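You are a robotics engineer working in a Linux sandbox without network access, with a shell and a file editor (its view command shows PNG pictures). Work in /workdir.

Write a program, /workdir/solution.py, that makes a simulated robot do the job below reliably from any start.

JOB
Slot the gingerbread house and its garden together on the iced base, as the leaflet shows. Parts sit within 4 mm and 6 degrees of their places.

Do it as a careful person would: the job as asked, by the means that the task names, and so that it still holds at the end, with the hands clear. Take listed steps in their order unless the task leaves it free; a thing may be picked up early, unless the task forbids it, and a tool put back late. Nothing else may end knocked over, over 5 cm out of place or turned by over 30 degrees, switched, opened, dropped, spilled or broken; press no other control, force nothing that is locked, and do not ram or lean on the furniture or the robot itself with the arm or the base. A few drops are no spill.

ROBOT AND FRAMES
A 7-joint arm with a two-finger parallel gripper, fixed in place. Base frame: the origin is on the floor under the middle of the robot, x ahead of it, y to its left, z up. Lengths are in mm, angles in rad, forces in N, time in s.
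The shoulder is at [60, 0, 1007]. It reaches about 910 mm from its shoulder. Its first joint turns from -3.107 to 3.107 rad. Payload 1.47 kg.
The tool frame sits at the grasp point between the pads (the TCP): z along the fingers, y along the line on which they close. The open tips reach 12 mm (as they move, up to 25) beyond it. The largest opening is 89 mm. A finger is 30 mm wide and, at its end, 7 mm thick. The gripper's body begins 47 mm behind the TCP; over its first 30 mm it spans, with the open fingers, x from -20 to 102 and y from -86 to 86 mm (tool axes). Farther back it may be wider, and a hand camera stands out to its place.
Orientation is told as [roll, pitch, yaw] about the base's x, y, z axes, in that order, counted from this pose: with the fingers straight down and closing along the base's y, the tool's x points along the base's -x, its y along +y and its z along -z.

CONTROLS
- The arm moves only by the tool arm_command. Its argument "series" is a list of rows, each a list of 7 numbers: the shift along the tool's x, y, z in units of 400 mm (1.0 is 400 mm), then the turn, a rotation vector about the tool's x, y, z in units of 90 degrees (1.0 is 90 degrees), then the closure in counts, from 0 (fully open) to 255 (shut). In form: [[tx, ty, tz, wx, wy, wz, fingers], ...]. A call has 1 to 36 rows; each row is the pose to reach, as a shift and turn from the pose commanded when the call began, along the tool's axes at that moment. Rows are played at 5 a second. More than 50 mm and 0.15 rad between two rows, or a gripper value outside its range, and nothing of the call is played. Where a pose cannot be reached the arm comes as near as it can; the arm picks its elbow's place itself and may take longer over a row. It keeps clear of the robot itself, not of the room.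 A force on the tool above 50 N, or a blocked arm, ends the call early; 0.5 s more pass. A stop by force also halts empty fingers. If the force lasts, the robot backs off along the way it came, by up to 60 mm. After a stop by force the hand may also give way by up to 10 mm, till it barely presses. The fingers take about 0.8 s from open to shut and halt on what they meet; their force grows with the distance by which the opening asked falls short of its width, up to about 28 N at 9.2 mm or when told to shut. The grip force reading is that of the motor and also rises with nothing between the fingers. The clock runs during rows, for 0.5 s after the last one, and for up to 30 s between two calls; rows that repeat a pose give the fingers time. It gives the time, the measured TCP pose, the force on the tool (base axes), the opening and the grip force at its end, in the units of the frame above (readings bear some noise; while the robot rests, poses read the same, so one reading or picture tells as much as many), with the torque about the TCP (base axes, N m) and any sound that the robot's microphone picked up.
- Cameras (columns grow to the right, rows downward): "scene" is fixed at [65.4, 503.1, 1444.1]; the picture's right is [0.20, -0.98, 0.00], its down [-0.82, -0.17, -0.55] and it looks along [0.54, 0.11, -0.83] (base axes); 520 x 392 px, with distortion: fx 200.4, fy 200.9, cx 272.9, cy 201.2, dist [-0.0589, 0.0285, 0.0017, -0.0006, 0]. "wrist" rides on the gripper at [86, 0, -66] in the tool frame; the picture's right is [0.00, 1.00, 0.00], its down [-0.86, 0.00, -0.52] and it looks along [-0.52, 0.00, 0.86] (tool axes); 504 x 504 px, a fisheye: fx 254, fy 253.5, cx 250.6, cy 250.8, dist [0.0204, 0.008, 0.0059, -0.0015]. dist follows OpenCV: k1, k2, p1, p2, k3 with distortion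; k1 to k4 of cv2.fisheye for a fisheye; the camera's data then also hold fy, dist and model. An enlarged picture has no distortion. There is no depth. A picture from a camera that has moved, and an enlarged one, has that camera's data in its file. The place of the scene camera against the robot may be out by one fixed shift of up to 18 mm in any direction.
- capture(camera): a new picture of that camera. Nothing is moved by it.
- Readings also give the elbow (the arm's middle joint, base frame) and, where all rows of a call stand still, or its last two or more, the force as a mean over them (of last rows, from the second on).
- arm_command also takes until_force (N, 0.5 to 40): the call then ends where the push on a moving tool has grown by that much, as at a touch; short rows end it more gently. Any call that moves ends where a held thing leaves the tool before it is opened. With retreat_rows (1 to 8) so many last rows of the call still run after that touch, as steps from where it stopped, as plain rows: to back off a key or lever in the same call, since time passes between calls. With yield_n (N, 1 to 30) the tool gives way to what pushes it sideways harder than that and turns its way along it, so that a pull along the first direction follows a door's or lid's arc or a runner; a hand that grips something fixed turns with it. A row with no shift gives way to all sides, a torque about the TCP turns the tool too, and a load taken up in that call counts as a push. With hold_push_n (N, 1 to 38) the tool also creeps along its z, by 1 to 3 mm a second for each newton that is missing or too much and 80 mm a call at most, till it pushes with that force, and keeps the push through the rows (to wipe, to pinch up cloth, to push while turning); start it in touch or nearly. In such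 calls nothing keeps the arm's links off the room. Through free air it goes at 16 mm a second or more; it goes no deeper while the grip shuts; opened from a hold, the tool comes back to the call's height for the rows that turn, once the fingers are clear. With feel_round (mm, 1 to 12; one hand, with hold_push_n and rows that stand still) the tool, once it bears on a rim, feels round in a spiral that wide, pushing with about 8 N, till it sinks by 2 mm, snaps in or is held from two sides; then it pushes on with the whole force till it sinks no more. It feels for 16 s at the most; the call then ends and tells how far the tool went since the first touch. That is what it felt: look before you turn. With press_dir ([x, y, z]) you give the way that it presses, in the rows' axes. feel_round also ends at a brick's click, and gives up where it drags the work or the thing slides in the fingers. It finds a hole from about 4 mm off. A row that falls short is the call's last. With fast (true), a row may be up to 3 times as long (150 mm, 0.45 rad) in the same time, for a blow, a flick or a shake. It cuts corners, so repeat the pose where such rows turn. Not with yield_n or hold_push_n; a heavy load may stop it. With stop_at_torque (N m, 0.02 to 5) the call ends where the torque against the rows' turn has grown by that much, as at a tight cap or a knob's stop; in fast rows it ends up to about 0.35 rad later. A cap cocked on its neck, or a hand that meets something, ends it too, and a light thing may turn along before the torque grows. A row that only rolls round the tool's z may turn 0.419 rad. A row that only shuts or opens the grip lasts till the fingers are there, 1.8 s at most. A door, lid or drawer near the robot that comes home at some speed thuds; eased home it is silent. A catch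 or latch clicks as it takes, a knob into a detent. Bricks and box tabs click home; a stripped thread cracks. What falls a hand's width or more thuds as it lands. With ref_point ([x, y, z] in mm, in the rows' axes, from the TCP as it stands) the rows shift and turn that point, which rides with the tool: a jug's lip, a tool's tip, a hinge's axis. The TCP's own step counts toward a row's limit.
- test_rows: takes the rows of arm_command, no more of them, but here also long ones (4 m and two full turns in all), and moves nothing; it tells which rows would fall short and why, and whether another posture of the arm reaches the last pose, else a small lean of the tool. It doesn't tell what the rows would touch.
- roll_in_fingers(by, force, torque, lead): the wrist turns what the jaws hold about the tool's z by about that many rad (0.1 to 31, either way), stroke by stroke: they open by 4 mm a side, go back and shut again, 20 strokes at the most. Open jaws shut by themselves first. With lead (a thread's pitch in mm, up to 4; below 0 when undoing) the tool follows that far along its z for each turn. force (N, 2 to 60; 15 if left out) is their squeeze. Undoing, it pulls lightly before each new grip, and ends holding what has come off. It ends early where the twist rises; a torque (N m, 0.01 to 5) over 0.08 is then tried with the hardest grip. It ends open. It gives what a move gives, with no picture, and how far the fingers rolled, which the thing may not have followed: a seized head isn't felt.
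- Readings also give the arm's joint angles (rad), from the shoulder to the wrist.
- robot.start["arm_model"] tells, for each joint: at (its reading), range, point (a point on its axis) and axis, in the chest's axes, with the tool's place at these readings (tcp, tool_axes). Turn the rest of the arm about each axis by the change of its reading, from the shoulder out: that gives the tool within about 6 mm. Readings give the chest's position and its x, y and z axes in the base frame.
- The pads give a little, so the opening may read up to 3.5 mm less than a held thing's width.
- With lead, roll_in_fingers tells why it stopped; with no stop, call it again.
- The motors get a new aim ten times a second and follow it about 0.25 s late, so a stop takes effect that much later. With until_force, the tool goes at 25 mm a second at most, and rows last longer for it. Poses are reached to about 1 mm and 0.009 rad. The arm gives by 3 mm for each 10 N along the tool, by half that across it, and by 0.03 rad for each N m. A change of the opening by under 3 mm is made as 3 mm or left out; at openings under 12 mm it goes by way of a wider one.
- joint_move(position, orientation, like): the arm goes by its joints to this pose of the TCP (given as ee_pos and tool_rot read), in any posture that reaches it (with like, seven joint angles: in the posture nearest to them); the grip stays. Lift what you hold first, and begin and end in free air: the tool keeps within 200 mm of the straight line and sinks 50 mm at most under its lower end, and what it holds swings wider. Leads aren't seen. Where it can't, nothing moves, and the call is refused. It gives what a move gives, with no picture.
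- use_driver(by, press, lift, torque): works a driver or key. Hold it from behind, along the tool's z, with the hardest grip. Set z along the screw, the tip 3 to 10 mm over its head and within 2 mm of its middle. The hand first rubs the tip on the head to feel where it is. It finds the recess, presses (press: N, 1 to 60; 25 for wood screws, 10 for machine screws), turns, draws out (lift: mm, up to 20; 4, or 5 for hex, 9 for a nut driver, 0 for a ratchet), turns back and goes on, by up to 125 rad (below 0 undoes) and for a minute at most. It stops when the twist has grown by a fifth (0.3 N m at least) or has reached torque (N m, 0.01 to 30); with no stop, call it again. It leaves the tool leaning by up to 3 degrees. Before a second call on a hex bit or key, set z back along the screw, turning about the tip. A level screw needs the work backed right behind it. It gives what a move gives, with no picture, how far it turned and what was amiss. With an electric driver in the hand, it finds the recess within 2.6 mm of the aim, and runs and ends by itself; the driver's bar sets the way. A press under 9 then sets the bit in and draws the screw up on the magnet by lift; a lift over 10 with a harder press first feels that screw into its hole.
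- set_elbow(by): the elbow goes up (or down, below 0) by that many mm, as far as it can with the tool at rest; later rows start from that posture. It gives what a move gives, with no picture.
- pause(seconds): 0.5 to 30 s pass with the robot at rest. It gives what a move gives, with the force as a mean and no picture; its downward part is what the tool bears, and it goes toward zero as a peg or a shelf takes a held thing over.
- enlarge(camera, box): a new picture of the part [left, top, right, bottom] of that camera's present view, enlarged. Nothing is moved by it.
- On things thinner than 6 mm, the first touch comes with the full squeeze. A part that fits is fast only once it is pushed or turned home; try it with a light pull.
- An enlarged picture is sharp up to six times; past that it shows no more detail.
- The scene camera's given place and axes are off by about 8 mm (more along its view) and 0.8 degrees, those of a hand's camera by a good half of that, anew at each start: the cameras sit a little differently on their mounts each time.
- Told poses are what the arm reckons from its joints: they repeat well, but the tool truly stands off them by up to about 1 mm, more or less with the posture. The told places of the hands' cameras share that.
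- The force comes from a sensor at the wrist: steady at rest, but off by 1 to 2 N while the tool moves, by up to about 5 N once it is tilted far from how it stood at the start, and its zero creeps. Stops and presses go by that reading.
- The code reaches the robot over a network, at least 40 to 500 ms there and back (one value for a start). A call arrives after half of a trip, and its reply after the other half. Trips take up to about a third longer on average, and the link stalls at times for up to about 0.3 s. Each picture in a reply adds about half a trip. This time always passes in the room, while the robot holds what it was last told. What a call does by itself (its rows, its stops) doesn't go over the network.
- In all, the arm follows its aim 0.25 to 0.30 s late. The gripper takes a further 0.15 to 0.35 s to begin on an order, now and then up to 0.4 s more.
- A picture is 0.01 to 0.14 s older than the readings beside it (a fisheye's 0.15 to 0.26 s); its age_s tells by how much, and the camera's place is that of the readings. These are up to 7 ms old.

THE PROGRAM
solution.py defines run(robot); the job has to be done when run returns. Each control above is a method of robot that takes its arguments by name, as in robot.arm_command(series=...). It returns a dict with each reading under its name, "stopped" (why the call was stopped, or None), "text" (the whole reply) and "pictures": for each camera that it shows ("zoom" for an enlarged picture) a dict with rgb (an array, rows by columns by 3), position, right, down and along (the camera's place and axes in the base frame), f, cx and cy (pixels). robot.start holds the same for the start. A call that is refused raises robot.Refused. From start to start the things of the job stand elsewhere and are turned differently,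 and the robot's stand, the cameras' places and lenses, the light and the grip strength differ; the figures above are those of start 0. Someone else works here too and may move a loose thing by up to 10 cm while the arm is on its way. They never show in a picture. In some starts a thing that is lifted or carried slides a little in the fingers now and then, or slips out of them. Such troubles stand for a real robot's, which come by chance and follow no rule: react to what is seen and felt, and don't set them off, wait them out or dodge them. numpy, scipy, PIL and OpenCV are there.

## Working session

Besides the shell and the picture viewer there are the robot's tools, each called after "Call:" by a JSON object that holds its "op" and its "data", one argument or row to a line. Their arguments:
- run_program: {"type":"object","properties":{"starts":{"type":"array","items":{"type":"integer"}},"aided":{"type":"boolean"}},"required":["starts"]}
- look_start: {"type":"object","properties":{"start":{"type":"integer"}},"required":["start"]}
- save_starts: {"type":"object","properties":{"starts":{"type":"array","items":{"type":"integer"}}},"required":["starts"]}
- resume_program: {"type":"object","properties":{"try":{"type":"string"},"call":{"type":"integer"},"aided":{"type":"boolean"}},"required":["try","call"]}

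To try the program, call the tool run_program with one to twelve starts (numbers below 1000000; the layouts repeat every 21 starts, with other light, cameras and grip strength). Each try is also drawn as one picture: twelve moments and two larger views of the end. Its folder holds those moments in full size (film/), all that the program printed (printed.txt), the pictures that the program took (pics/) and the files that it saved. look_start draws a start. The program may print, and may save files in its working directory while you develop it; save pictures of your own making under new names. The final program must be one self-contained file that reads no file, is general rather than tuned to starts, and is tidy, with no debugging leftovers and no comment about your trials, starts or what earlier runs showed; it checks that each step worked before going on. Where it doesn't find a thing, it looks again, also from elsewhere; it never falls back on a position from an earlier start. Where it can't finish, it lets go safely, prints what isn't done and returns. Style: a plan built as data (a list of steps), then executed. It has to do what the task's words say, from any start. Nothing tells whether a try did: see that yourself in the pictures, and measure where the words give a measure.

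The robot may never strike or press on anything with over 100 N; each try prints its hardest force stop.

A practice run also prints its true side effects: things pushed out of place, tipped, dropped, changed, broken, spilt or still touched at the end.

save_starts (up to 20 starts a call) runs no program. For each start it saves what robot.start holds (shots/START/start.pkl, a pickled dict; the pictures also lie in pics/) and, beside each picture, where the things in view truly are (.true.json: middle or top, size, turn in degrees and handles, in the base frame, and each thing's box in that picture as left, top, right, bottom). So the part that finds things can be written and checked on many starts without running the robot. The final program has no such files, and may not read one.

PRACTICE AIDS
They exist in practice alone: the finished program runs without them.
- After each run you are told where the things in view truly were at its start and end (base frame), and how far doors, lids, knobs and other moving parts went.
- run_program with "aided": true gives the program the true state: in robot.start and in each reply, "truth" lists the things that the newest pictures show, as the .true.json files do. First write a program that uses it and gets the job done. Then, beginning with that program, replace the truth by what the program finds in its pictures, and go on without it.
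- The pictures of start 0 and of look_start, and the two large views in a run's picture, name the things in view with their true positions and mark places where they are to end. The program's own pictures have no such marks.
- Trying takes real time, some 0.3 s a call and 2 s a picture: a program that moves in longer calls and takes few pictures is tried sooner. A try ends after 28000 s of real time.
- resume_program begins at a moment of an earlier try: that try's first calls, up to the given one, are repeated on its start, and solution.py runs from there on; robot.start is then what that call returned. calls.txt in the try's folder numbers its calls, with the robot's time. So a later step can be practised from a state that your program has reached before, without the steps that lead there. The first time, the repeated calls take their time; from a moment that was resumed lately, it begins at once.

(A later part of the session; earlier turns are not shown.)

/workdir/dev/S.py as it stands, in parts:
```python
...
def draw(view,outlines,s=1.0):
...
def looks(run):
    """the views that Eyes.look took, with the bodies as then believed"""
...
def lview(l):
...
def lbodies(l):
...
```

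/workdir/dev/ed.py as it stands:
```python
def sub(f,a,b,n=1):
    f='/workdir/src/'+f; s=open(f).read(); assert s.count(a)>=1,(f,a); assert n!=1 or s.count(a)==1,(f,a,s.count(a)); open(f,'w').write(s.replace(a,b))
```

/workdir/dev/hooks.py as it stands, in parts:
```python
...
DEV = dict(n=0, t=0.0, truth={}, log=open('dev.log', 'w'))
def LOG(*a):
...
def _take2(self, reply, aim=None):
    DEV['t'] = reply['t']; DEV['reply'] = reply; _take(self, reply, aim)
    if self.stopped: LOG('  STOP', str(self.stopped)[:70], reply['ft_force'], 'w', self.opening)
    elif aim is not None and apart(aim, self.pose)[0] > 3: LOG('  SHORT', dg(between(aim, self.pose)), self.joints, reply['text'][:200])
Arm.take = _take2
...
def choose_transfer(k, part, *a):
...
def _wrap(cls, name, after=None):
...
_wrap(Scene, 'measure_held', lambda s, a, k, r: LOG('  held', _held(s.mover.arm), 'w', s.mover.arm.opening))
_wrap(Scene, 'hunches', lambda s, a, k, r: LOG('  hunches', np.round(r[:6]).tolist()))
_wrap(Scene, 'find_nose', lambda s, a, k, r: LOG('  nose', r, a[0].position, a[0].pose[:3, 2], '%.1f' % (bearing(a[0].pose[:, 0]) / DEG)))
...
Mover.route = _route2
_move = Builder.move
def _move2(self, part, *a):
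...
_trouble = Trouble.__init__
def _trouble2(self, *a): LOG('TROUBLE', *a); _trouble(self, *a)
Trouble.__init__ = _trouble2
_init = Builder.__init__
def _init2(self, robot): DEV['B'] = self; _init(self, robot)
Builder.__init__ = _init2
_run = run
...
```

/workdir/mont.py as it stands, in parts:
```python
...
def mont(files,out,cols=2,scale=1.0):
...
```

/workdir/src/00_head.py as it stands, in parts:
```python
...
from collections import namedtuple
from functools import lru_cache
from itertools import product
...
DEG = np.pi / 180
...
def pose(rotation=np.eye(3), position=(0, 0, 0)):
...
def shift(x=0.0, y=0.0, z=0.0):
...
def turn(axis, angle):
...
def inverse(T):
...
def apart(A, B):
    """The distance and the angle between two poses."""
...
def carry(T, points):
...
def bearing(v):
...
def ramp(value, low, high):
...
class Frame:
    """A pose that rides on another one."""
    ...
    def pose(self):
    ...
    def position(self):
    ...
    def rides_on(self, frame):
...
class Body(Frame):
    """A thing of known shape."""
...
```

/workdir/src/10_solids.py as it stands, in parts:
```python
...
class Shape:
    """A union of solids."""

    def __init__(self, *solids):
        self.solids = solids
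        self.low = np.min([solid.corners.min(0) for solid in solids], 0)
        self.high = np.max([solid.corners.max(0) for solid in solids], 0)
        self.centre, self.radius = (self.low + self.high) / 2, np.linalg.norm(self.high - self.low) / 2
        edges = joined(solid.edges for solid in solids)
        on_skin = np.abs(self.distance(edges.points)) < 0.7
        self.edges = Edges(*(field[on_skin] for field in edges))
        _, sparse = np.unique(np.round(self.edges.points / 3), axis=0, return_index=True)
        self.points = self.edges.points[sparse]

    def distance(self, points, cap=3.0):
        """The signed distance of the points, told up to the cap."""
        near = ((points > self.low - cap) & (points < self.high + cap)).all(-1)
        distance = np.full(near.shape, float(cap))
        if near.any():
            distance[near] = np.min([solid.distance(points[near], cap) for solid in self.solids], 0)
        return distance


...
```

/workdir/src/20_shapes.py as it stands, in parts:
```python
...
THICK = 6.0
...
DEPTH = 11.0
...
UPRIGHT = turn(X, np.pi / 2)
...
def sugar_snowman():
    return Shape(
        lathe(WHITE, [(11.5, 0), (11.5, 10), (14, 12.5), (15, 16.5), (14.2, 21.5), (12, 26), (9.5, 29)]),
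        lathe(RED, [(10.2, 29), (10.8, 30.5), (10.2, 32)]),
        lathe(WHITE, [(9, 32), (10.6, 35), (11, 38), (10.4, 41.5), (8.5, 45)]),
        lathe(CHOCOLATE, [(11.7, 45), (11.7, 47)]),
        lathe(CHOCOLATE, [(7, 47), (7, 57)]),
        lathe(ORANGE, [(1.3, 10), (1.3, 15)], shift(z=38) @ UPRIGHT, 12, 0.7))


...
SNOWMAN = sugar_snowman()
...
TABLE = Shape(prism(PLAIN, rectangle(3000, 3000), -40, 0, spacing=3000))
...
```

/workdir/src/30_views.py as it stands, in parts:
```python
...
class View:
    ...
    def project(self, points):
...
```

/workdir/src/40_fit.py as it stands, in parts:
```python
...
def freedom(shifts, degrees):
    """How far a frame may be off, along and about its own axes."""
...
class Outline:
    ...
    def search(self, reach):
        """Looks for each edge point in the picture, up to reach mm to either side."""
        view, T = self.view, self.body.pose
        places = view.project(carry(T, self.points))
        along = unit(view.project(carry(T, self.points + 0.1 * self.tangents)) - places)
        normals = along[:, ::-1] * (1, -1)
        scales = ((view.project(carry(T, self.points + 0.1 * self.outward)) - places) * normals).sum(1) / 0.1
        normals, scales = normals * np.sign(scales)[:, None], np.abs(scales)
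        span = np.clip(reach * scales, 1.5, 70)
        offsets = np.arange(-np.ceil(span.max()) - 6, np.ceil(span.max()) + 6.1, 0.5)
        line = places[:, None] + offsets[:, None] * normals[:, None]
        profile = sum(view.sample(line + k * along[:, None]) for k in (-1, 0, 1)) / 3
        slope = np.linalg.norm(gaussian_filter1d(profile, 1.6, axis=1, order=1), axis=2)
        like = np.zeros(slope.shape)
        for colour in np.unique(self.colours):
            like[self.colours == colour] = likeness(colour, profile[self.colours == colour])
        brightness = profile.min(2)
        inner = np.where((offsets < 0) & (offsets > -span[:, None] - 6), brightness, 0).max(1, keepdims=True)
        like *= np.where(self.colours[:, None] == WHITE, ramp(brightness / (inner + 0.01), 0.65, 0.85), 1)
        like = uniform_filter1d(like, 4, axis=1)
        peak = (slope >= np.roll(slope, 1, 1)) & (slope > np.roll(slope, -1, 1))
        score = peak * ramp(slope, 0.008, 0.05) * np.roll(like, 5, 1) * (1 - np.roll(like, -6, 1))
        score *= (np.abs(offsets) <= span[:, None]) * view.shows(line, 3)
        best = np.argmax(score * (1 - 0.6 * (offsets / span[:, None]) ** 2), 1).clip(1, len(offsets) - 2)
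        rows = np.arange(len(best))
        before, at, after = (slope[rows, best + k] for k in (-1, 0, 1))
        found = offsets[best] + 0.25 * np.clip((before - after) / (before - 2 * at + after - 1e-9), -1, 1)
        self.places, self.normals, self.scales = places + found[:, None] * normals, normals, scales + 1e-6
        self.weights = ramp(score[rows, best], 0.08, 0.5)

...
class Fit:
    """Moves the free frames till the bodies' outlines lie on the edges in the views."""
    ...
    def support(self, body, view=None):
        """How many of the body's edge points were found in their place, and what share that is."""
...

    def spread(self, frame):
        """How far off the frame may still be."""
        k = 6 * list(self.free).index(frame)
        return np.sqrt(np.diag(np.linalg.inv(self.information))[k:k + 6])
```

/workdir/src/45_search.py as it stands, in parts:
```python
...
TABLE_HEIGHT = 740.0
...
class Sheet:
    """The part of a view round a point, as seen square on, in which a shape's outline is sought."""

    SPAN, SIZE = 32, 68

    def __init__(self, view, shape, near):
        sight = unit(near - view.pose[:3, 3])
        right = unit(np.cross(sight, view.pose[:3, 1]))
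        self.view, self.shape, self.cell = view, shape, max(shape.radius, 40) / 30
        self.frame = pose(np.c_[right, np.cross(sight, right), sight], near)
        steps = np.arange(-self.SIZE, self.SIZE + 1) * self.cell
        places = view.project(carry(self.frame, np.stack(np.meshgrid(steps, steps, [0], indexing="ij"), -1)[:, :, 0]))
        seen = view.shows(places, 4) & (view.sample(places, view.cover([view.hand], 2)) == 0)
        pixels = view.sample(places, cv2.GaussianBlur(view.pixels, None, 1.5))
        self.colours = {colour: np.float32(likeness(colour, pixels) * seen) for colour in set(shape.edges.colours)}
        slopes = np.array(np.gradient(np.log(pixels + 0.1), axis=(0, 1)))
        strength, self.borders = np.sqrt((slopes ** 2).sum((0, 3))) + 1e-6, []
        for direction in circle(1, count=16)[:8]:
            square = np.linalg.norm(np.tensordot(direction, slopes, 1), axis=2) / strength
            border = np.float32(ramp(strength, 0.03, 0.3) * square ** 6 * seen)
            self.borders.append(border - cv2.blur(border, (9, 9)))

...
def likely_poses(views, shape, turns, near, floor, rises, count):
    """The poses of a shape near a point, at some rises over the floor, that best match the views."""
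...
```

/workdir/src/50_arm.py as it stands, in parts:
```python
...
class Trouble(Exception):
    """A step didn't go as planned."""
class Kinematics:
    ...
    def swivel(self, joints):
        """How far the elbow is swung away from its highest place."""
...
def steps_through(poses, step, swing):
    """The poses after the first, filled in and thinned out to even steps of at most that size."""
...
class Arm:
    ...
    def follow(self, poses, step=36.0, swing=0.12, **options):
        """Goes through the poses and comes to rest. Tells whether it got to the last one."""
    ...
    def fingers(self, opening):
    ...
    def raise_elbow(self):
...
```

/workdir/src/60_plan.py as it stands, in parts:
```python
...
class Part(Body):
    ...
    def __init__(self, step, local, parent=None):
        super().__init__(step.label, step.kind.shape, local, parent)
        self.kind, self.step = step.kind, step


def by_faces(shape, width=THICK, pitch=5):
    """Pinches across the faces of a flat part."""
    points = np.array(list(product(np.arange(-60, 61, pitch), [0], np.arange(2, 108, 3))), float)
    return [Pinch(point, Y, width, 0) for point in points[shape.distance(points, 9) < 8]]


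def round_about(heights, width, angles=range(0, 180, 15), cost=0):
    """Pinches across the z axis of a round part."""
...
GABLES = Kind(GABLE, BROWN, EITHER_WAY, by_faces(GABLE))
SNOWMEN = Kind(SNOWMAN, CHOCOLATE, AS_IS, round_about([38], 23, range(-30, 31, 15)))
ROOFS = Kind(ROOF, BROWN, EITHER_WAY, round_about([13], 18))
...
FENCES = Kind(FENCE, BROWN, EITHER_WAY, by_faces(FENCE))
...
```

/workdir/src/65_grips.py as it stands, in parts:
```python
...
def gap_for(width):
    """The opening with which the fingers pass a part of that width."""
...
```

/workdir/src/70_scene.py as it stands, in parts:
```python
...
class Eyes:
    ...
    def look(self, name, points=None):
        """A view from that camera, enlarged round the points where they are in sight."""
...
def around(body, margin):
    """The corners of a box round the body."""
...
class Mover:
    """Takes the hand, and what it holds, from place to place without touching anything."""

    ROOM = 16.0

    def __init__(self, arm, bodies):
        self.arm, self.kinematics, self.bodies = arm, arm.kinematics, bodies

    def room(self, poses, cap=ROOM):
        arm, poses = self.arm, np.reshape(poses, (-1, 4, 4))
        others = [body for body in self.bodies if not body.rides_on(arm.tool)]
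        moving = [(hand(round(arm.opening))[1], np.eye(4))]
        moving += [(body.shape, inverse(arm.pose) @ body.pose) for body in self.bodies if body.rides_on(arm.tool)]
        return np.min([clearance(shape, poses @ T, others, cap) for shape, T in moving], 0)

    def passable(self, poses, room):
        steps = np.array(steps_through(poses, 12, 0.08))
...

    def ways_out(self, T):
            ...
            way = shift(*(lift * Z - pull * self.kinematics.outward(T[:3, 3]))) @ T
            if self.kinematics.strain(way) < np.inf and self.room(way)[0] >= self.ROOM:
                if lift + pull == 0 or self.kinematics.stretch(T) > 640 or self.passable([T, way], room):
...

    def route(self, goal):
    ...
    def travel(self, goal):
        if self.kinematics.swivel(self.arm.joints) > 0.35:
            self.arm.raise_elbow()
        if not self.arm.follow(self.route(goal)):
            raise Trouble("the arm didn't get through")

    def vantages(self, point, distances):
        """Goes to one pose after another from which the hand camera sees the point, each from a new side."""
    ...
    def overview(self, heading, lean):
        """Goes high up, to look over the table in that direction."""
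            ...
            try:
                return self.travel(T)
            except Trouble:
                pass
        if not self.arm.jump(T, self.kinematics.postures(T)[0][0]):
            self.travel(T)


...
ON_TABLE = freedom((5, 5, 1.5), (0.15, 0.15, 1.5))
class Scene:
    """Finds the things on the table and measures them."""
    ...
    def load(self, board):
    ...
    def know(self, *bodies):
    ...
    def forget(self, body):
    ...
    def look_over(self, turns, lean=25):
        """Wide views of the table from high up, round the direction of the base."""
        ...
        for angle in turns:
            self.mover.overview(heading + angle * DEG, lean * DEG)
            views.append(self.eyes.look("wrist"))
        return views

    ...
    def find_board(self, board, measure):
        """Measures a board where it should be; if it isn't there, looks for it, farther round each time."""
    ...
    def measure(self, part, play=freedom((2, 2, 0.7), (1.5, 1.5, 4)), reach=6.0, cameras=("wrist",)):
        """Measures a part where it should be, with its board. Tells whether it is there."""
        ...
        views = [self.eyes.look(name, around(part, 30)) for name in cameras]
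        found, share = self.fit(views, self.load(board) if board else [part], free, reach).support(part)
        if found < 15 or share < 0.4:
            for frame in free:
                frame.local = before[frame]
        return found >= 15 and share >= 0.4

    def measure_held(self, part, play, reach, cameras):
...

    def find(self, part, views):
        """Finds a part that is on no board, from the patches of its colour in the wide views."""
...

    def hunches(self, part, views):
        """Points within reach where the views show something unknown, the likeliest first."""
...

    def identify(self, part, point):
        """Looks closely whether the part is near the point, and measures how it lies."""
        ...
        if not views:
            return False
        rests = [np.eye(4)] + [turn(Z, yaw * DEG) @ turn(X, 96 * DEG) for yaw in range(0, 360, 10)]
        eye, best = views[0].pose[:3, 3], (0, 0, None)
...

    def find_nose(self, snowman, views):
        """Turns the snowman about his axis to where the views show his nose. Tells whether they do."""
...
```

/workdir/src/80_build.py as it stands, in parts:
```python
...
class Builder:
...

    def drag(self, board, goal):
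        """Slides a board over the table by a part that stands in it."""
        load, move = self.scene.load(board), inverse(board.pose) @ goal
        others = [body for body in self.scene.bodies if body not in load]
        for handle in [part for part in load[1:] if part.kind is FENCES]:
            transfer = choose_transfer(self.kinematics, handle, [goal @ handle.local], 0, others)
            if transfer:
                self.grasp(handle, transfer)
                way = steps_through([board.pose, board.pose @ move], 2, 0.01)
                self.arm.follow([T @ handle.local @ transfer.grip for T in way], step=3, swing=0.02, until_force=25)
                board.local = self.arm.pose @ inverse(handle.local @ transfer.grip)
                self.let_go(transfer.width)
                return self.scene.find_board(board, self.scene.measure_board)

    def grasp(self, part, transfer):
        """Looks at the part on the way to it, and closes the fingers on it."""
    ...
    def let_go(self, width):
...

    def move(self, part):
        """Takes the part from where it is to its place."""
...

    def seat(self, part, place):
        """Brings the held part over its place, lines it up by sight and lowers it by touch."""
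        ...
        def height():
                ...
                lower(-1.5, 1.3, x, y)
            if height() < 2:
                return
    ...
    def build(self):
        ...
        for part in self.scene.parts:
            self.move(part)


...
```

View /workdir/v/a.png

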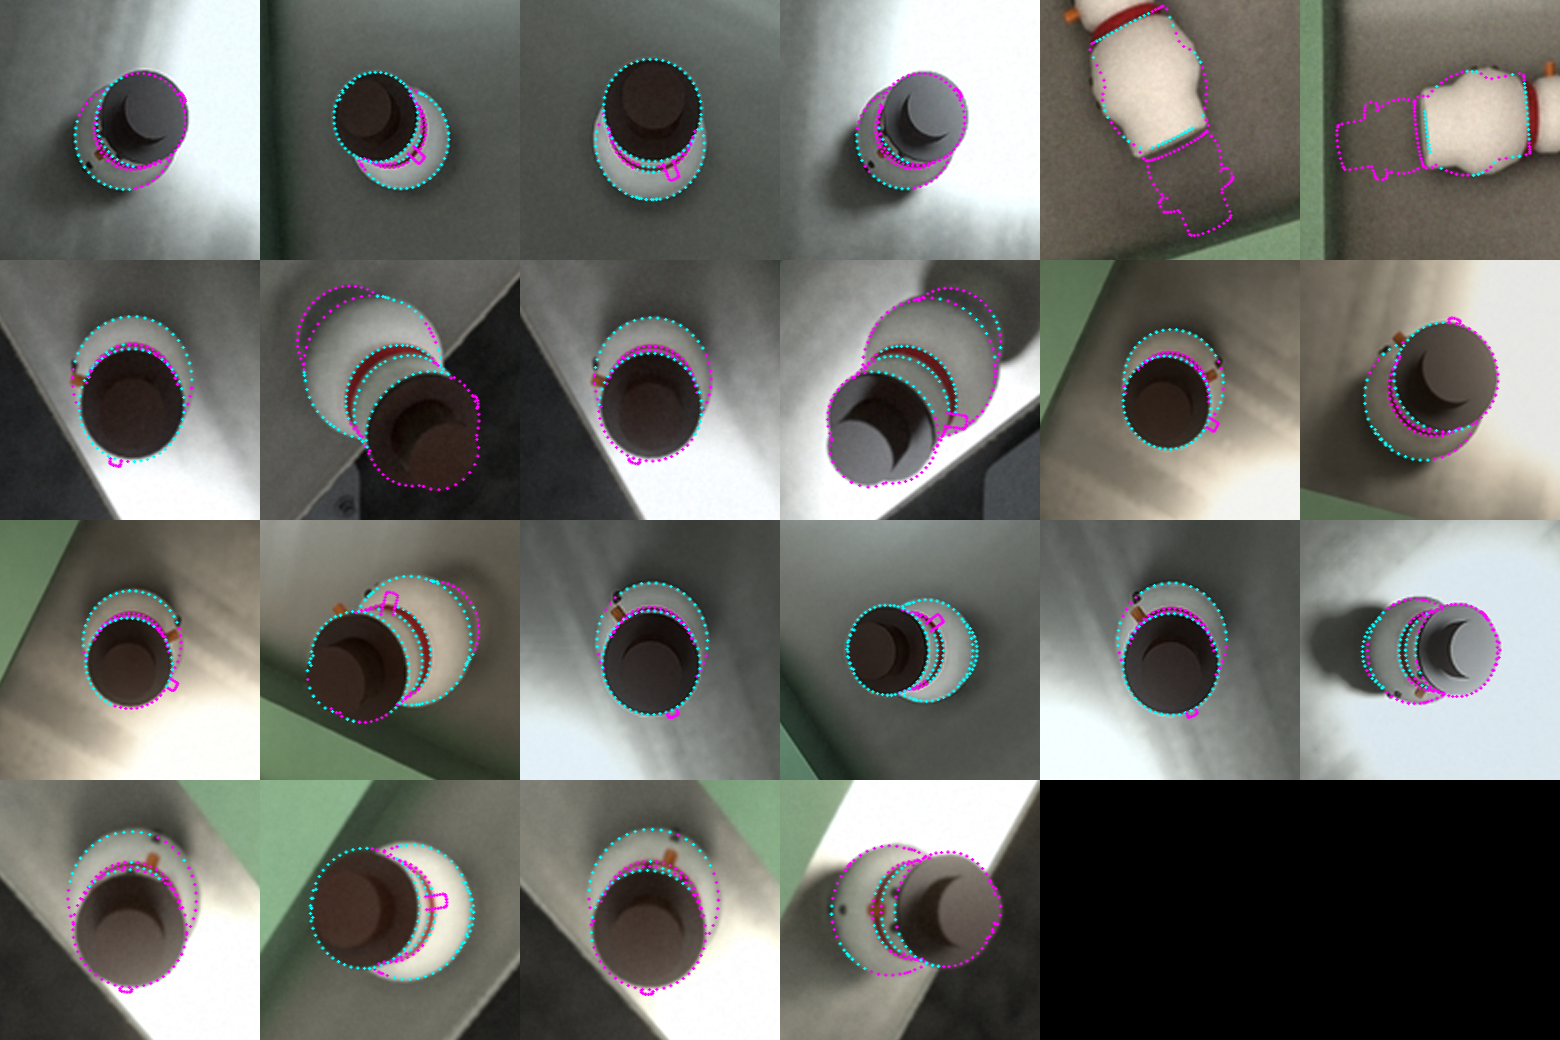

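```bash
cd /workdir && cat > /tmp/e.py <<'EOF'
exec(open('/workdir/dev/ed.py').read())
sub('40_fit.py','''        score = peak * ramp(slope, 0.008, 0.05) * np.roll(like, 5, 1) * (1 - np.roll(like, -6, 1))
''','''        border = np.maximum(np.roll(like, 5, 1) * (1 - np.roll(like, -6, 1)), self.body.shape.gloss)
        score = peak * ramp(slope, 0.008, 0.05) * border
''')
sub('10_solids.py','''    """A union of solids."""

    def __init__(self, *solids):
        self.solids = solids
''','''    """A union of solids. The more gloss, the more its edges count even where their colour is off."""

    def __init__(self, *solids, gloss=0.0):
        self.solids, self.gloss = solids, gloss
''')
sub('20_shapes.py','''shift(z=38) @ UPRIGHT, 12, 0.7))''','''shift(z=38) @ UPRIGHT, 12, 0.7), gloss=0.7)''')
sub('45_search.py','SPAN, SIZE = 32, 68','SPAN, SIZE = 46, 82')
sub('45_search.py','max(shape.radius, 40) / 30','max(shape.radius, 42) / 30')
EOF
python3 /tmp/e.py; cat > /tmp/t3.py <<'EOF'
exec(open('/workdir/dev/S.py').read())
import re
ims=[]
for r in sys.argv[1:]:
    L=looks(r); log=open(f'/workdir/runs/{r}/dev.log').read()
    hs=[(float(m[1]),eval(m[2])) for m in re.finditer(r'([\d.]+) +hunches (.*)',log)]
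    for t,h in hs[:2]:
      for k in range(3):
        ls=[l for l in L if l['t']>t][2*k:2*k+2]
        if len(ls)<2 or ls[0]['fit']!=ls[1]['fit']: break
        views=[lview(l) for l in ls]; B=lbodies(ls[0]); tz=B['table'].position[2]; B.pop('snowman',0)
        rests=[np.eye(4)]+[turn(Z,y*DEG)@turn(X,96*DEG) for y in range(0,360,10)]
        t0=time.time(); Ts=likely_poses(views,SNOWMAN,rests,np.array(h[k]),tz,[0],4); t1=time.time()-t0; res=[]
        for T in Ts:
            p=Body('s',SNOWMAN,T); f=Fit(views,[p],{p:freedom(6,(8,8,1))},list(B.values())+[p],3); res.append((f.support(p)[1],p,f))
        s,p,f=max(res,key=lambda x:x[0]); ok=Scene.find_nose(None,p,views)
        print(r,k,h[k],[float(round(s,2)) for s,p,f in res],p.position.round(1),p.pose[:3,2].round(2),ok,'%.0f'%(bearing(p.pose[:,0])/DEG))
        if k: continue
        f=Fit(views,[p],{p:freedom(1,(1,1,3))},list(B.values())+[p],1)
        for v in views:
            im=draw(v,f.outlines,2); u=(v.project(carry(p.pose,SNOWMAN.centre))*2).astype(int).clip(110,1008-110); ims.append(im[u[1]-110:u[1]+110,u[0]-110:u[0]+110])
mont(ims,'/workdir/v/a.png',8,.9)
EOF
python3 /tmp/t3.py 014_start{0,2,3,4,5,8}
```

```text
014_start0 0 [830.0, 76.0, 768.0] [0.89, 0.16, 0.1, 0.22] [818.3  79.1 739.4] [0.01 0.01 1.  ] True -174
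014_start0 1 [734.0, -192.0, 768.0] [0.19, 0.22, 0.19, 0.08] [ 762.1 -191.1  755.3] [-0.84 -0.54 -0.06] False -58
014_start0 2 [1006.0, 80.0, 768.0] [0.13, 0.13, 0.08, 0.1] [1027.3  119.6  759.4] [ 0.49 -0.87 -0.11] False 29
014_start0 0 [802.0, -8.0, 768.0] [0.91, 0.28, 0.25, 0.22] [793.   -7.8 740.2] [0.01 0.01 1.  ] True 180
014_start0 1 [-266.0, 780.0, 768.0] [0.14, 0.17, 0.13, 0.15] [-297.2  837.7  760.8] [ 0.68 -0.72 -0.13] False 43
014_start0 2 [730.0, -196.0, 768.0] [0.14, 0.14, 0.1, 0.11] [ 734.3 -183.4  759.2] [ 0.77 -0.63 -0.11] False 51
014_start2 0 [734.0, 104.0, 769.0] [0.94, 0.41, 0.37, 0.33] [750.8  92.8 758.1] [ 0.77 -0.62 -0.13] True -51
014_start2 1 [778.0, 72.0, 769.0] [0.88, 0.6, 0.46, 0.36] [751.1  93.  757.5] [ 0.77 -0.62 -0.15] True -98
014_start3 0 [550.0, 4.0, 769.0] [0.84, 0.08, 0.22, 0.24] [544.5  14.5 740.7] [-0.   -0.01  1.  ] True -93
014_start3 1 [734.0, -192.0, 769.0] [0.11, 0.1, 0.08, 0.14] [ 744.2 -166.4  758.4] [-0.05 -0.99 -0.15] False -3
014_start3 2 [74.0, 932.0, 769.0] [0.07, 0.09, 0.08, 0.06] [120.3 921.9 759.6] [-0.78  0.62 -0.02] False -129
014_start3 0 [550.0, 12.0, 769.0] [0.84, 0.14, 0.1, 0.13] [544.4  14.1 739.8] [0. 0. 1.] True -91
014_start3 1 [734.0, -192.0, 769.0] [0.24, 0.07, 0.08, 0.17] [ 759.9 -187.1  761.4] [-0.65 -0.74 -0.17] False -41
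014_start3 2 [842.0, -320.0, 769.0] [0.16, 0.09, 0.06, 0.18] [ 868.6 -340.3  752.8] [ 0.68  0.73 -0.09] False 137
014_start4 0 [582.0, -420.0, 769.0] [0.87, 0.18, 0.19, 0.22] [ 577.1 -404.3  738.8] [-0.01 -0.02  1.  ] True 57
014_start4 1 [418.0, -568.0, 769.0] [0.12, 0.09, 0.21, 0.15] [ 331.4 -572.7  759.5] [ 0.99 -0.02 -0.15] False 89
014_start4 2 [718.0, -576.0, 769.0] [0.07, 0.05, 0.05, 0.07] [ 776.2 -532.4  760. ] [-0.14 -0.99  0.02] False -8
014_start4 0 [582.0, -408.0, 769.0] [0.84, 0.14, 0.16, 0.24] [ 577.  -404.7  740.2] [0.01 0.   1.  ] True 57
014_start4 1 [334.0, -556.0, 769.0] [0.18, 0.1, 0.08, 0.17] [ 352.3 -569.6  757. ] [-1.   -0.03 -0.09] False -88
014_start4 2 [326.0, 684.0, 769.0] [0.09, 0.11, 0.12, 0.11] [338.  708.4 759.3] [ 0.01 -0.97 -0.24] False 1
014_start5 0 [558.0, -380.0, 768.0] [0.9, 0.15, 0.02, 0.16] [ 553.9 -371.   740.6] [0. 0. 1.] True -164
014_start5 1 [294.0, -504.0, 768.0] [0.17, 0.18, 0.13, 0.12] [ 292.9 -474.4  759.7] [-0.14 -0.98 -0.15] False -8
014_start5 2 [298.0, -664.0, 768.0] [0.2, 0.18, 0.22, 0.16] [ 342.2 -711.6  763. ] [-0.01  0.97 -0.25] False -179
014_start5 0 [558.0, -376.0, 768.0] [0.92, 0.2, 0.21, 0.24] [ 554.2 -370.9  741.1] [0. 0. 1.] True -164
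014_start5 1 [258.0, 896.0, 768.0] [0.1, 0.07, 0.09, 0.08] [298.7 931.6 757.3] [-0.98 -0.04 -0.21] False -88
014_start5 2 [290.0, -512.0, 768.0] [0.17, 0.13, 0.15, 0.11] [ 315.1 -455.4  757.3] [-1.    0.04 -0.03] False -92
014_start8 0 [602.0, -92.0, 768.0] [0.18, 0.21, 0.16, 0.84] [ 593.9 -104.8  740.6] [-0.    0.01  1.  ] True 163
014_start8 1 [830.0, -372.0, 768.0] [0.22, 0.16, 0.13, 0.14] [ 823.  -352.5  752. ] [ 0.67 -0.73 -0.12] False 42
014_start8 2 [10.0, 576.0, 768.0] [0.09, 0.14, 0.12, 0.07] [ -8.  507.7 762.3] [-0.86  0.51 -0.06] False -121
014_start8 0 [606.0, -100.0, 768.0] [0.76, 0.12, 0.24, 0.12] [ 593.  -106.3  739.2] [0.01 0.03 1.  ] True 165
014_start8 1 [826.0, -376.0, 768.0] [0.15, 0.18, 0.2, 0.12] [ 823.2 -353.5  751.2] [ 0.69 -0.73 -0.05] False 43
014_start8 2 [-22.0, 560.0, 768.0] [0.11, 0.08, 0.12, 0.09] [-22.4 539.  760.4] [-0.74 -0.67 -0.09] False -48
```

View /workdir/v/a.png

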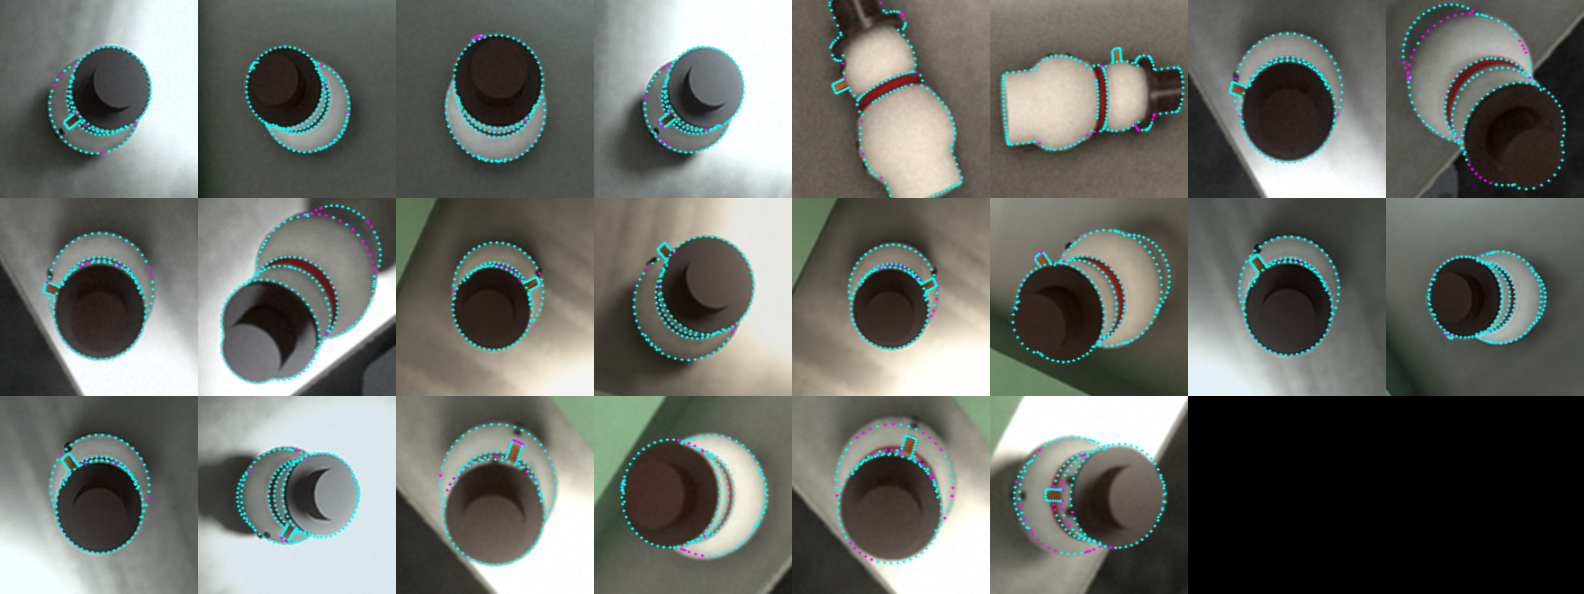

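```bash
cd /workdir && cat > /tmp/e.py <<'EOF'
exec(open('/workdir/dev/ed.py').read())
s=open('/workdir/src/70_scene.py').read()
a=s.index('    def find(self, part, views):'); b=s.index('    def hunches(')
s=s[:a]+'''    def examine(self, parts, count=2):
        """Measures parts that belong together from several sides. Gives those that aren't where they should be."""
        points, board = np.concatenate([around(part, 25) for part in parts]), parts[0].parent
        distance = max(200, 0.95 * np.ptp(points, axis=0).max())
        views = [self.eyes.look("wrist", points) for _ in self.mover.vantages(points.mean(0), [distance] * count)]
        free = {part: freedom(2, 4) for part in parts} | ({board: ON_TABLE} if board else {})
        before = {frame: frame.local for frame in free}
        fit = self.fit(views, self.load(board) if board else parts, free, 6)
        missing = [part for part in parts if not fit.finds(part)]
        for frame in missing + ([board] if board and not fit.finds(board) else []):
            frame.local = before[frame]
        for part in parts:
            if part.kind is SNOWMEN and part not in missing:
                self.find_nose(part, views)
        return missing

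    def find(self, part, views=()):
        """Finds a part that is on no board, going by what stands out in wide views."""
        self.forget(part)
        tried = []
        for turns in ((0, 40, -40), (20, -20, -65, 65), (0, 45, 90, -45, -90)):
            for point in self.hunches(part, views or self.look_over(turns))[:4]:
                if sum(np.linalg.norm(point - other) < 30 for other in tried) < 2:
                    tried.append(point)
                    if self.identify(part, point):
                        return self.know(part)
            views = ()
        raise Trouble(f"the {part.name} isn't to be seen")

'''+s[b:]
a=s.index('        rests = [np.eye(4)]'); b=s.index('    def find_nose(')
s=s[:a]+'''        rests = [np.eye(4)] + [turn(Z, yaw * DEG) @ turn(X, 98 * DEG) for yaw in range(0, 360, 10)]
        best = (0, None)
        for T in likely_poses(views, shape, rests, point, table, [0], 8):
            part.put(T)
            share = Fit(views, [part], {part: freedom(6, (8, 8, 1))}, self.bodies + [part], 3).support(part)[1]
            best = max(best, (share, part.pose), key=lambda result: result[0])
        if best[0] > 0.6:
            part.put(best[1])
            self.find_nose(part, views)
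        return best[0] > 0.6

'''+s[b:]
open('/workdir/src/70_scene.py','w').write(s)
sub('70_scene.py','''            self.mover.overview(heading + angle * DEG, lean * DEG)
            views.append(self.eyes.look("wrist"))
''','''            with suppress(Trouble):
                self.mover.overview(heading + angle * DEG, lean * DEG)
            views.append(self.eyes.look("wrist"))
''')
sub('00_head.py','from functools','from contextlib import suppress\nfrom functools')
sub('70_scene.py','''            try:
                return self.travel(T)
            except Trouble:
                pass
''','''            with suppress(Trouble):
                return self.travel(T)
''')
sub('70_scene.py','''        found, share = self.fit(views, self.load(board) if board else [part], free, reach).support(part)
        if found < 15 or share < 0.4:
            for frame in free:
                frame.local = before[frame]
        return found >= 15 and share >= 0.4
''','''        if self.fit(views, self.load(board) if board else [part], free, reach).finds(part):
            return True
        for frame in free:
            frame.local = before[frame]
        return False
''')
sub('40_fit.py','''    def spread(self''','''    def finds(self, body):
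        found, share = self.support(body)
        return found >= 15 and share >= 0.4

    def spread(self''')
# keep clear of things not yet seen
sub('70_scene.py','''    ROOM = 16.0

    def __init__(self, arm, bodies):
        self.arm, self.kinematics, self.bodies = arm, arm.kinematics, bodies

    def room(self, poses, cap=ROOM):
        arm, poses = self.arm, np.reshape(poses, (-1, 4, 4))
        others = [body for body in self.bodies if not body.rides_on(arm.tool)]
''','''    ROOM = 16.0
    UNSEEN = (Body("loose things", TABLE, shift(z=TABLE_HEIGHT + 52)),)

    def __init__(self, arm, bodies):
        self.arm, self.kinematics, self.bodies = arm, arm.kinematics, bodies

    def room(self, poses, cap=ROOM, also=()):
        arm, poses = self.arm, np.reshape(poses, (-1, 4, 4))
        others = [body for body in self.bodies if not body.rides_on(arm.tool)] + list(also)
''')
sub('70_scene.py','self.room(way)[0] >= self.ROOM','self.room(way, also=self.UNSEEN)[0] >= self.ROOM')
sub('70_scene.py','''        if self.kinematics.swivel(self.arm.joints) > 0.35:
            self.arm.raise_elbow()
        if not self.arm.follow(self.route(goal)):
            raise Trouble("the arm didn't get through")
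''','''        for _ in range(2):
            if self.kinematics.swivel(self.arm.joints) > 0.35:
                self.arm.raise_elbow()
            if self.arm.follow(self.route(goal)):
                return
            if self.arm.stopped:
                break
        raise Trouble("the arm didn't get through")
''')
sub('60_plan.py','round_about([38], 23, range(-30, 31, 15)))','round_about([38], 23, range(-30, 31, 15)) + round_about([52], 14, cost=1))')
sub('60_plan.py','''        self.kind, self.step = step.kind, step
''','''        self.kind, self.step = step.kind, step

    def error(self, base):
        """How far the part's middle is from its place, and by what angle it is turned from it."""
        middle = shift(*self.shape.centre)
        return min((apart(base.pose @ self.step.place @ T @ middle, self.pose @ middle) for T in self.kind.symmetries),
                   key=lambda error: error[1])
''')
s=open('/workdir/src/80_build.py').read()
a=s.index('    def drag(self'); b=s.index('    def grasp(')
s=s[:a]+'''    def drag(self, board, goal):
        """Slides a board over the table by a part that stands in it."""
        for handle in [part for part in self.scene.load(board)[1:] if part.kind is FENCES]:
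            transfer = choose_transfer(self.kinematics, handle, [handle.pose], 0, self.scene.bodies)
            if transfer:
                self.grasp(handle, transfer)
                way = steps_through([board.pose, goal], 2, 0.01)
                self.arm.follow([T @ handle.local @ transfer.grip for T in way], step=3, swing=0.02, until_force=25)
                board.local = self.arm.pose @ inverse(handle.local @ transfer.grip)
                self.let_go(transfer.width)
                return self.scene.find_board(board, self.scene.measure_board)

'''+s[b:]
a=s.index('    def move(self, part):'); b=s.index('    def seat(')
s=s[:a]+'''    def pick(self, part):
        """Takes the part up, with a grip that also suits its place."""
        arm, step = self.arm, part.step
        choices = [part.kind.symmetries]
        if part.kind is SNOWMEN and part.parent is not self.base:
            choices.append([turn(Z, angle * DEG) for angle in range(0, 360, 30)])
        for turns in choices:
            goals = [self.base.pose @ step.place @ T for T in turns]
            transfer = choose_transfer(self.kinematics, part, goals, step.entry, self.scene.bodies)
            if transfer:
                break
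        else:
            raise Trouble(f"no grip suits the {part.name}")
        self.place, self.width = inverse(self.base.pose) @ transfer.goal, transfer.width
        rise = (step.entry if part.parent is self.base else DEPTH) + 9
        self.grasp(part, transfer)
        part.local, part.parent = inverse(transfer.grip), Frame(np.eye(4), arm.tool)
        if not arm.follow([shift(z=rise) @ arm.aim], step=4):
            raise Trouble(f"the {part.name} didn't come up")

    def put(self, part):
        """Sets the held part in its place, lets go and looks at it."""
        self.seat(part, self.place)
        part.put(part.pose, self.base)
        self.let_go(self.width)
        if part.kind is SNOWMEN or not self.scene.measure(part, freedom(2, 3), 4) or not self.sits(part):
            if self.scene.examine([part]):
                raise Trouble(f"the {part.name} isn't where it was put")

    def sits(self, part):
        distance, angle = part.error(self.base)
        return part.parent is self.base and distance < 3 and angle < 4.5 * DEG

    def recover(self, part):
        """Finds out how things stand after a trouble."""
        arm, scene = self.arm, self.scene
        if part.rides_on(arm.tool):
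            if arm.opening > 2:
                return scene.find_board(self.base, scene.measure_board)
            part.put(part.pose)
            scene.forget(part)
            arm.fingers(gap_for(THICK))
        elif part in scene.bodies:
            if part.parent:
                scene.find_board(part.parent, scene.measure_board)
            if scene.examine([part]):
                scene.forget(part)

    def achieve(self, part):
        """Works on one step till its part sits in its place."""
        for _ in range(6):
            try:
                if part not in self.scene.bodies:
                    self.scene.find(part)
                if not self.sits(part):
                    if not part.rides_on(self.arm.tool):
                        self.pick(part)
                    self.put(part)
                if self.sits(part):
                    return
            except Trouble:
                with suppress(Trouble):
                    self.recover(part)
        raise Trouble(f"the {part.name} can't be put in its place")

'''+s[b:]
s=s.replace('''            self.move(part)
''','''            self.achieve(part)
        self.scene.examine(self.scene.parts, 4)
''').replace('if height() < 2:','if height() < 3.5:')
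open('/workdir/src/80_build.py','w').write(s)
s=open('/workdir/dev/hooks.py').read()
s=s.replace('Builder.move','Builder.achieve').replace('''_wrap(Scene, 'hunches',''','''_wrap(Scene, 'examine', lambda s, a, k, r: LOG('  examined, missing', [p.name for p in r], [(round(p.error(s.base)[0], 1), round(p.error(s.base)[1] / DEG, 1)) for p in a[0]].__repr__().replace('np.float64', '')))
_wrap(Scene, 'hunches',''')
s=s.replace('''def _trouble2(self, *a): LOG('TROUBLE', *a); _trouble(self, *a)''','''def _trouble2(self, *a):
    LOG('TROUBLE', *a); _trouble(self, *a)
    if 'arm didn' in a[0] and DEV['B'].arm.opening < 2 and DEV.get('halt', 1):
        for k in ('scene', 'wrist'): DEV['B'].scene.eyes.look(k)
        DEV['B'].scene.eyes.look('scene', around(DEV['B'].base, 200)); raise SystemError('dropped')''')
s=s.replace("reply['text'][:200])","reply['text'][-150:].replace('\\n', ' '))")
open('/workdir/dev/hooks.py','w').write(s)
EOF
python3 /tmp/e.py; cat > dev/log.sh <<'EOF'
#!/bin/bash
# log.sh run [pattern]
grep -v '^ *[0-9.]* \{8\}' /workdir/runs/$1/dev.log | grep -E "${2:-MOVE|DONE|TROUBLE|STOP|SHORT|Error|examined|nose|dragged|line }" | cut -c1-${3:-150}
EOF
chmod +x dev/log.sh; ./build.sh dev/hooks.py && cd /tmp && python3 -c "
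import sys; sys.path.insert(0,'/workdir'); import solution"
```

```text
(no output)
```

Call:
{"op": "run_program", "data": {
  "starts": [2,4,5,8]
}}

```text
start 2: the program ran to its end; ended at 954 s after 632 calls; force stops 0; side effects: gh gable0 is still touched; picture: runs/015_start2/film.png
truly, at the start (base frame, mm): iced house base middle [410.0, 432.0, 750.0], turned 137.0 degrees; gingerbread side wall middle [157.0, 773.0, 780.0], turned -48.0 degrees; gingerbread gable middle [202.0, 814.0, 803.0], turned -48.0 degrees; dark tree half middle [90.0, 758.0, 782.0], turned -48.0 degrees; light tree half middle [180.0, 659.0, 787.0], turned -48.0 degrees; gingerbread fence middle [68.0, 693.0, 767.0], turned -48.0 degrees; gingerbread roof panel middle [605.0, 274.0, 772.0], turned -45.0 degrees; candy cane middle [510.0, 209.0, 782.0], turned -45.0 degrees; gingerbread side wall middle [246.0, 675.0, 780.0], turned -48.0 degrees; gingerbread gable middle [290.0, 716.0, 803.0], turned -48.0 degrees; dark tree half middle [134.0, 709.0, 782.0], turned -48.0 degrees; light tree half middle [224.0, 610.0, 787.0], turned -48.0 degrees; gingerbread fence middle [157.0, 595.0, 767.0], turned -48.0 degrees; gingerbread roof panel middle [696.0, 184.0, 772.0], turned -45.0 degrees; candy cane middle [552.0, 167.0, 782.0], turned -45.0 degrees; chocolate door middle [72.0, 607.0, 773.0], turned -48.0 degrees
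truly, at the end (base frame, mm): iced house base middle [410.0, 432.0, 750.0], turned 137.0 degrees; gingerbread side wall middle [370.0, 442.0, 787.0], turned 45.0 degrees; gingerbread gable middle [392.0, 457.0, 978.0], turned -54.0 degrees; dark tree half middle [77.0, 751.0, 782.0], turned -64.0 degrees; light tree half middle [135.0, 630.0, 787.0], turned -64.0 degrees; gingerbread fence middle [38.0, 694.0, 767.0], turned -64.0 degrees; gingerbread roof panel middle [605.0, 274.0, 772.0], turned -45.0 degrees; candy cane middle [510.0, 209.0, 782.0], turned -45.0 degrees; gingerbread side wall middle [416.0, 373.0, 787.0], turned 48.0 degrees; gingerbread gable middle [355.0, 372.0, 807.0], turned 138.0 degrees; dark tree half middle [106.0, 691.0, 782.0], turned -64.0 degrees; light tree half middle [165.0, 571.0, 787.0], turned -64.0 degrees; gingerbread fence middle [95.0, 575.0, 767.0], turned -66.0 degrees; gingerbread roof panel middle [696.0, 184.0, 772.0], turned -45.0 degrees; candy cane middle [552.0, 167.0, 782.0], turned -45.0 degrees; chocolate door middle [419.0, 441.0, 776.0], turned 137.0 degrees
EXC Trouble("the front gable can't be put in its place")

start 4: the program did not end by itself; ended at 68 s after 32 calls; force stops 0; side effects: none; picture: runs/015_start4/film.png
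truly, at the start (base frame, mm): iced house base middle [526.0, 57.0, 750.0], turned -92.0 degrees; gingerbread side wall middle [665.0, 431.0, 780.0], turned -92.0 degrees; gingerbread gable middle [725.0, 430.0, 803.0], turned -92.0 degrees; dark tree half middle [606.0, 467.0, 782.0], turned -92.0 degrees; light tree half middle [603.0, 333.0, 787.0], turned -92.0 degrees; gingerbread fence middle [545.0, 434.0, 767.0], turned -92.0 degrees; gingerbread roof panel middle [588.0, -176.0, 772.0], turned -90.0 degrees; candy cane middle [475.0, -154.0, 782.0], turned -90.0 degrees; gingerbread side wall middle [662.0, 299.0, 780.0], turned -92.0 degrees; gingerbread gable middle [722.0, 298.0, 803.0], turned -92.0 degrees; dark tree half middle [605.0, 401.0, 782.0], turned -92.0 degrees; light tree half middle [601.0, 267.0, 787.0], turned -92.0 degrees; gingerbread fence middle [542.0, 303.0, 767.0], turned -92.0 degrees; gingerbread roof panel middle [588.0, -304.0, 772.0], turned -90.0 degrees; candy cane middle [475.0, -214.0, 782.0], turned -90.0 degrees; chocolate door middle [489.0, 370.0, 773.0], turned -92.0 degrees
truly, at the end (base frame, mm): iced house base middle [526.0, 57.0, 750.0], turned -92.0 degrees; gingerbread gable middle [725.0, 430.0, 803.0], turned -92.0 degrees; gingerbread roof panel middle [588.0, -176.0, 772.0], turned -90.0 degrees; candy cane middle [475.0, -154.0, 782.0], turned -90.0 degrees; gingerbread side wall middle [662.0, 299.0, 780.0], turned -92.0 degrees; gingerbread gable middle [722.0, 298.0, 803.0], turned -92.0 degrees; gingerbread roof panel middle [588.0, -304.0, 772.0], turned -90.0 degrees; sugar snowman middle [578.0, -405.0, 769.0], turned 58.0 degrees; gingerbread chimney middle [412.0, -240.0, 780.0], turned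 -90.0 degrees; roof board middle [520.0, -240.0, 750.0], turned -90.0 degrees

start 5: the program ran to its end; ended at 677 s after 396 calls; force stops 0; side effects: none; picture: runs/015_start5/film.png
truly, at the start (base frame, mm): iced house base middle [510.0, 115.0, 750.0], turned -90.0 degrees; gingerbread side wall middle [594.0, 493.0, 780.0], turned -100.0 degrees; gingerbread gable middle [653.0, 482.0, 803.0], turned -100.0 degrees; dark tree half middle [542.0, 538.0, 782.0], turned -101.0 degrees; light tree half middle [517.0, 406.0, 787.0], turned -100.0 degrees; gingerbread fence middle [476.0, 515.0, 767.0], turned -100.0 degrees; gingerbread roof panel middle [520.0, -117.0, 772.0], turned -89.0 degrees; candy cane middle [406.0, -98.0, 782.0], turned -89.0 degrees; gingerbread side wall middle [570.0, 364.0, 780.0], turned -100.0 degrees; gingerbread gable middle [629.0, 353.0, 803.0], turned -100.0 degrees; dark tree half middle [530.0, 473.0, 782.0], turned -100.0 degrees; light tree half middle [505.0, 341.0, 787.0], turned -100.0 degrees; gingerbread fence middle [452.0, 385.0, 767.0], turned -100.0 degrees; gingerbread roof panel middle [523.0, -245.0, 772.0], turned -89.0 degrees; candy cane middle [408.0, -158.0, 782.0], turned -89.0 degrees; chocolate door middle [410.0, 460.0, 773.0], turned -100.0 degrees
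truly, at the end (base frame, mm): iced house base middle [511.0, 114.0, 750.0], turned -91.0 degrees; gingerbread side wall middle [550.0, 68.0, 783.0], turned -1.0 degrees; gingerbread gable middle [511.0, 113.0, 806.0], turned -91.0 degrees; dark tree half middle [542.0, 538.0, 782.0], turned -100.0 degrees; light tree half middle [517.0, 406.0, 787.0], turned -100.0 degrees; gingerbread fence middle [477.0, 515.0, 767.0], turned -100.0 degrees; gingerbread roof panel middle [520.0, -117.0, 772.0], turned -89.0 degrees; candy cane middle [406.0, -98.0, 782.0], turned -89.0 degrees; gingerbread side wall middle [552.0, 158.0, 783.0], turned 0.0 degrees; gingerbread gable middle [591.0, 113.0, 806.0], turned 89.0 degrees; dark tree half middle [530.0, 473.0, 782.0], turned -100.0 degrees; light tree half middle [505.0, 341.0, 787.0], turned -100.0 degrees; gingerbread fence middle [453.0, 385.0, 767.0], turned -100.0 degrees; gingerbread roof panel middle [523.0, -245.0, 772.0], turned -89.0 degrees; candy cane middle [408.0, -158.0, 782.0], turned -89.0 degrees; chocolate door middle [498.0, 114.0, 776.0], turned 89.0 degrees
EXC Trouble("the snowman can't be put in its place")

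start 8: the program did not end by itself; ended at 66 s after 33 calls; force stops 0; side effects: none; picture: runs/015_start8/film.png
truly, at the start (base frame, mm): iced house base middle [530.0, 199.0, 750.0], turned -53.0 degrees; gingerbread side wall middle [385.0, 606.0, 780.0], turned -57.0 degrees; gingerbread gable middle [435.0, 639.0, 803.0], turned -57.0 degrees; dark tree half middle [316.0, 602.0, 782.0], turned -57.0 degrees; light tree half middle [389.0, 489.0, 787.0], turned -57.0 degrees; gingerbread fence middle [284.0, 540.0, 767.0], turned -57.0 degrees; gingerbread roof panel middle [752.0, 79.0, 772.0], turned -45.0 degrees; candy cane middle [657.0, 15.0, 782.0], turned -45.0 degrees; gingerbread side wall middle [457.0, 495.0, 780.0], turned -57.0 degrees; gingerbread gable middle [507.0, 528.0, 803.0], turned -57.0 degrees; dark tree half middle [352.0, 546.0, 782.0], turned -57.0 degrees; light tree half middle [425.0, 434.0, 787.0], turned -57.0 degrees; gingerbread fence middle [356.0, 430.0, 767.0], turned -57.0 degrees; gingerbread roof panel middle [843.0, -11.0, 772.0], turned -45.0 degrees; candy cane middle [699.0, -28.0, 782.0], turned -45.0 degrees; chocolate door middle [274.0, 455.0, 773.0], turned -57.0 degrees
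truly, at the end (base frame, mm): iced house base middle [530.0, 199.0, 750.0], turned -53.0 degrees; gingerbread side wall middle [385.0, 606.0, 780.0], turned -57.0 degrees; gingerbread gable middle [435.0, 639.0, 803.0], turned -57.0 degrees; dark tree half middle [316.0, 602.0, 782.0], turned -57.0 degrees; light tree half middle [389.0, 489.0, 787.0], turned -57.0 degrees; gingerbread fence middle [284.0, 540.0, 767.0], turned -57.0 degrees; gingerbread roof panel middle [752.0, 79.0, 772.0], turned -45.0 degrees; candy cane middle [657.0, 15.0, 782.0], turned -45.0 degrees; gingerbread side wall middle [457.0, 495.0, 780.0], turned -57.0 degrees; gingerbread gable middle [507.0, 528.0, 803.0], turned -57.0 degrees; dark tree half middle [352.0, 546.0, 782.0], turned -57.0 degrees; light tree half middle [425.0, 434.0, 787.0], turned -57.0 degrees; gingerbread fence middle [356.0, 430.0, 767.0], turned -57.0 degrees; gingerbread roof panel middle [843.0, -11.0, 772.0], turned -45.0 degrees; candy cane middle [699.0, -28.0, 782.0], turned -45.0 degrees; chocolate door middle [274.0, 455.0, 773.0], turned -57.0 degrees
```

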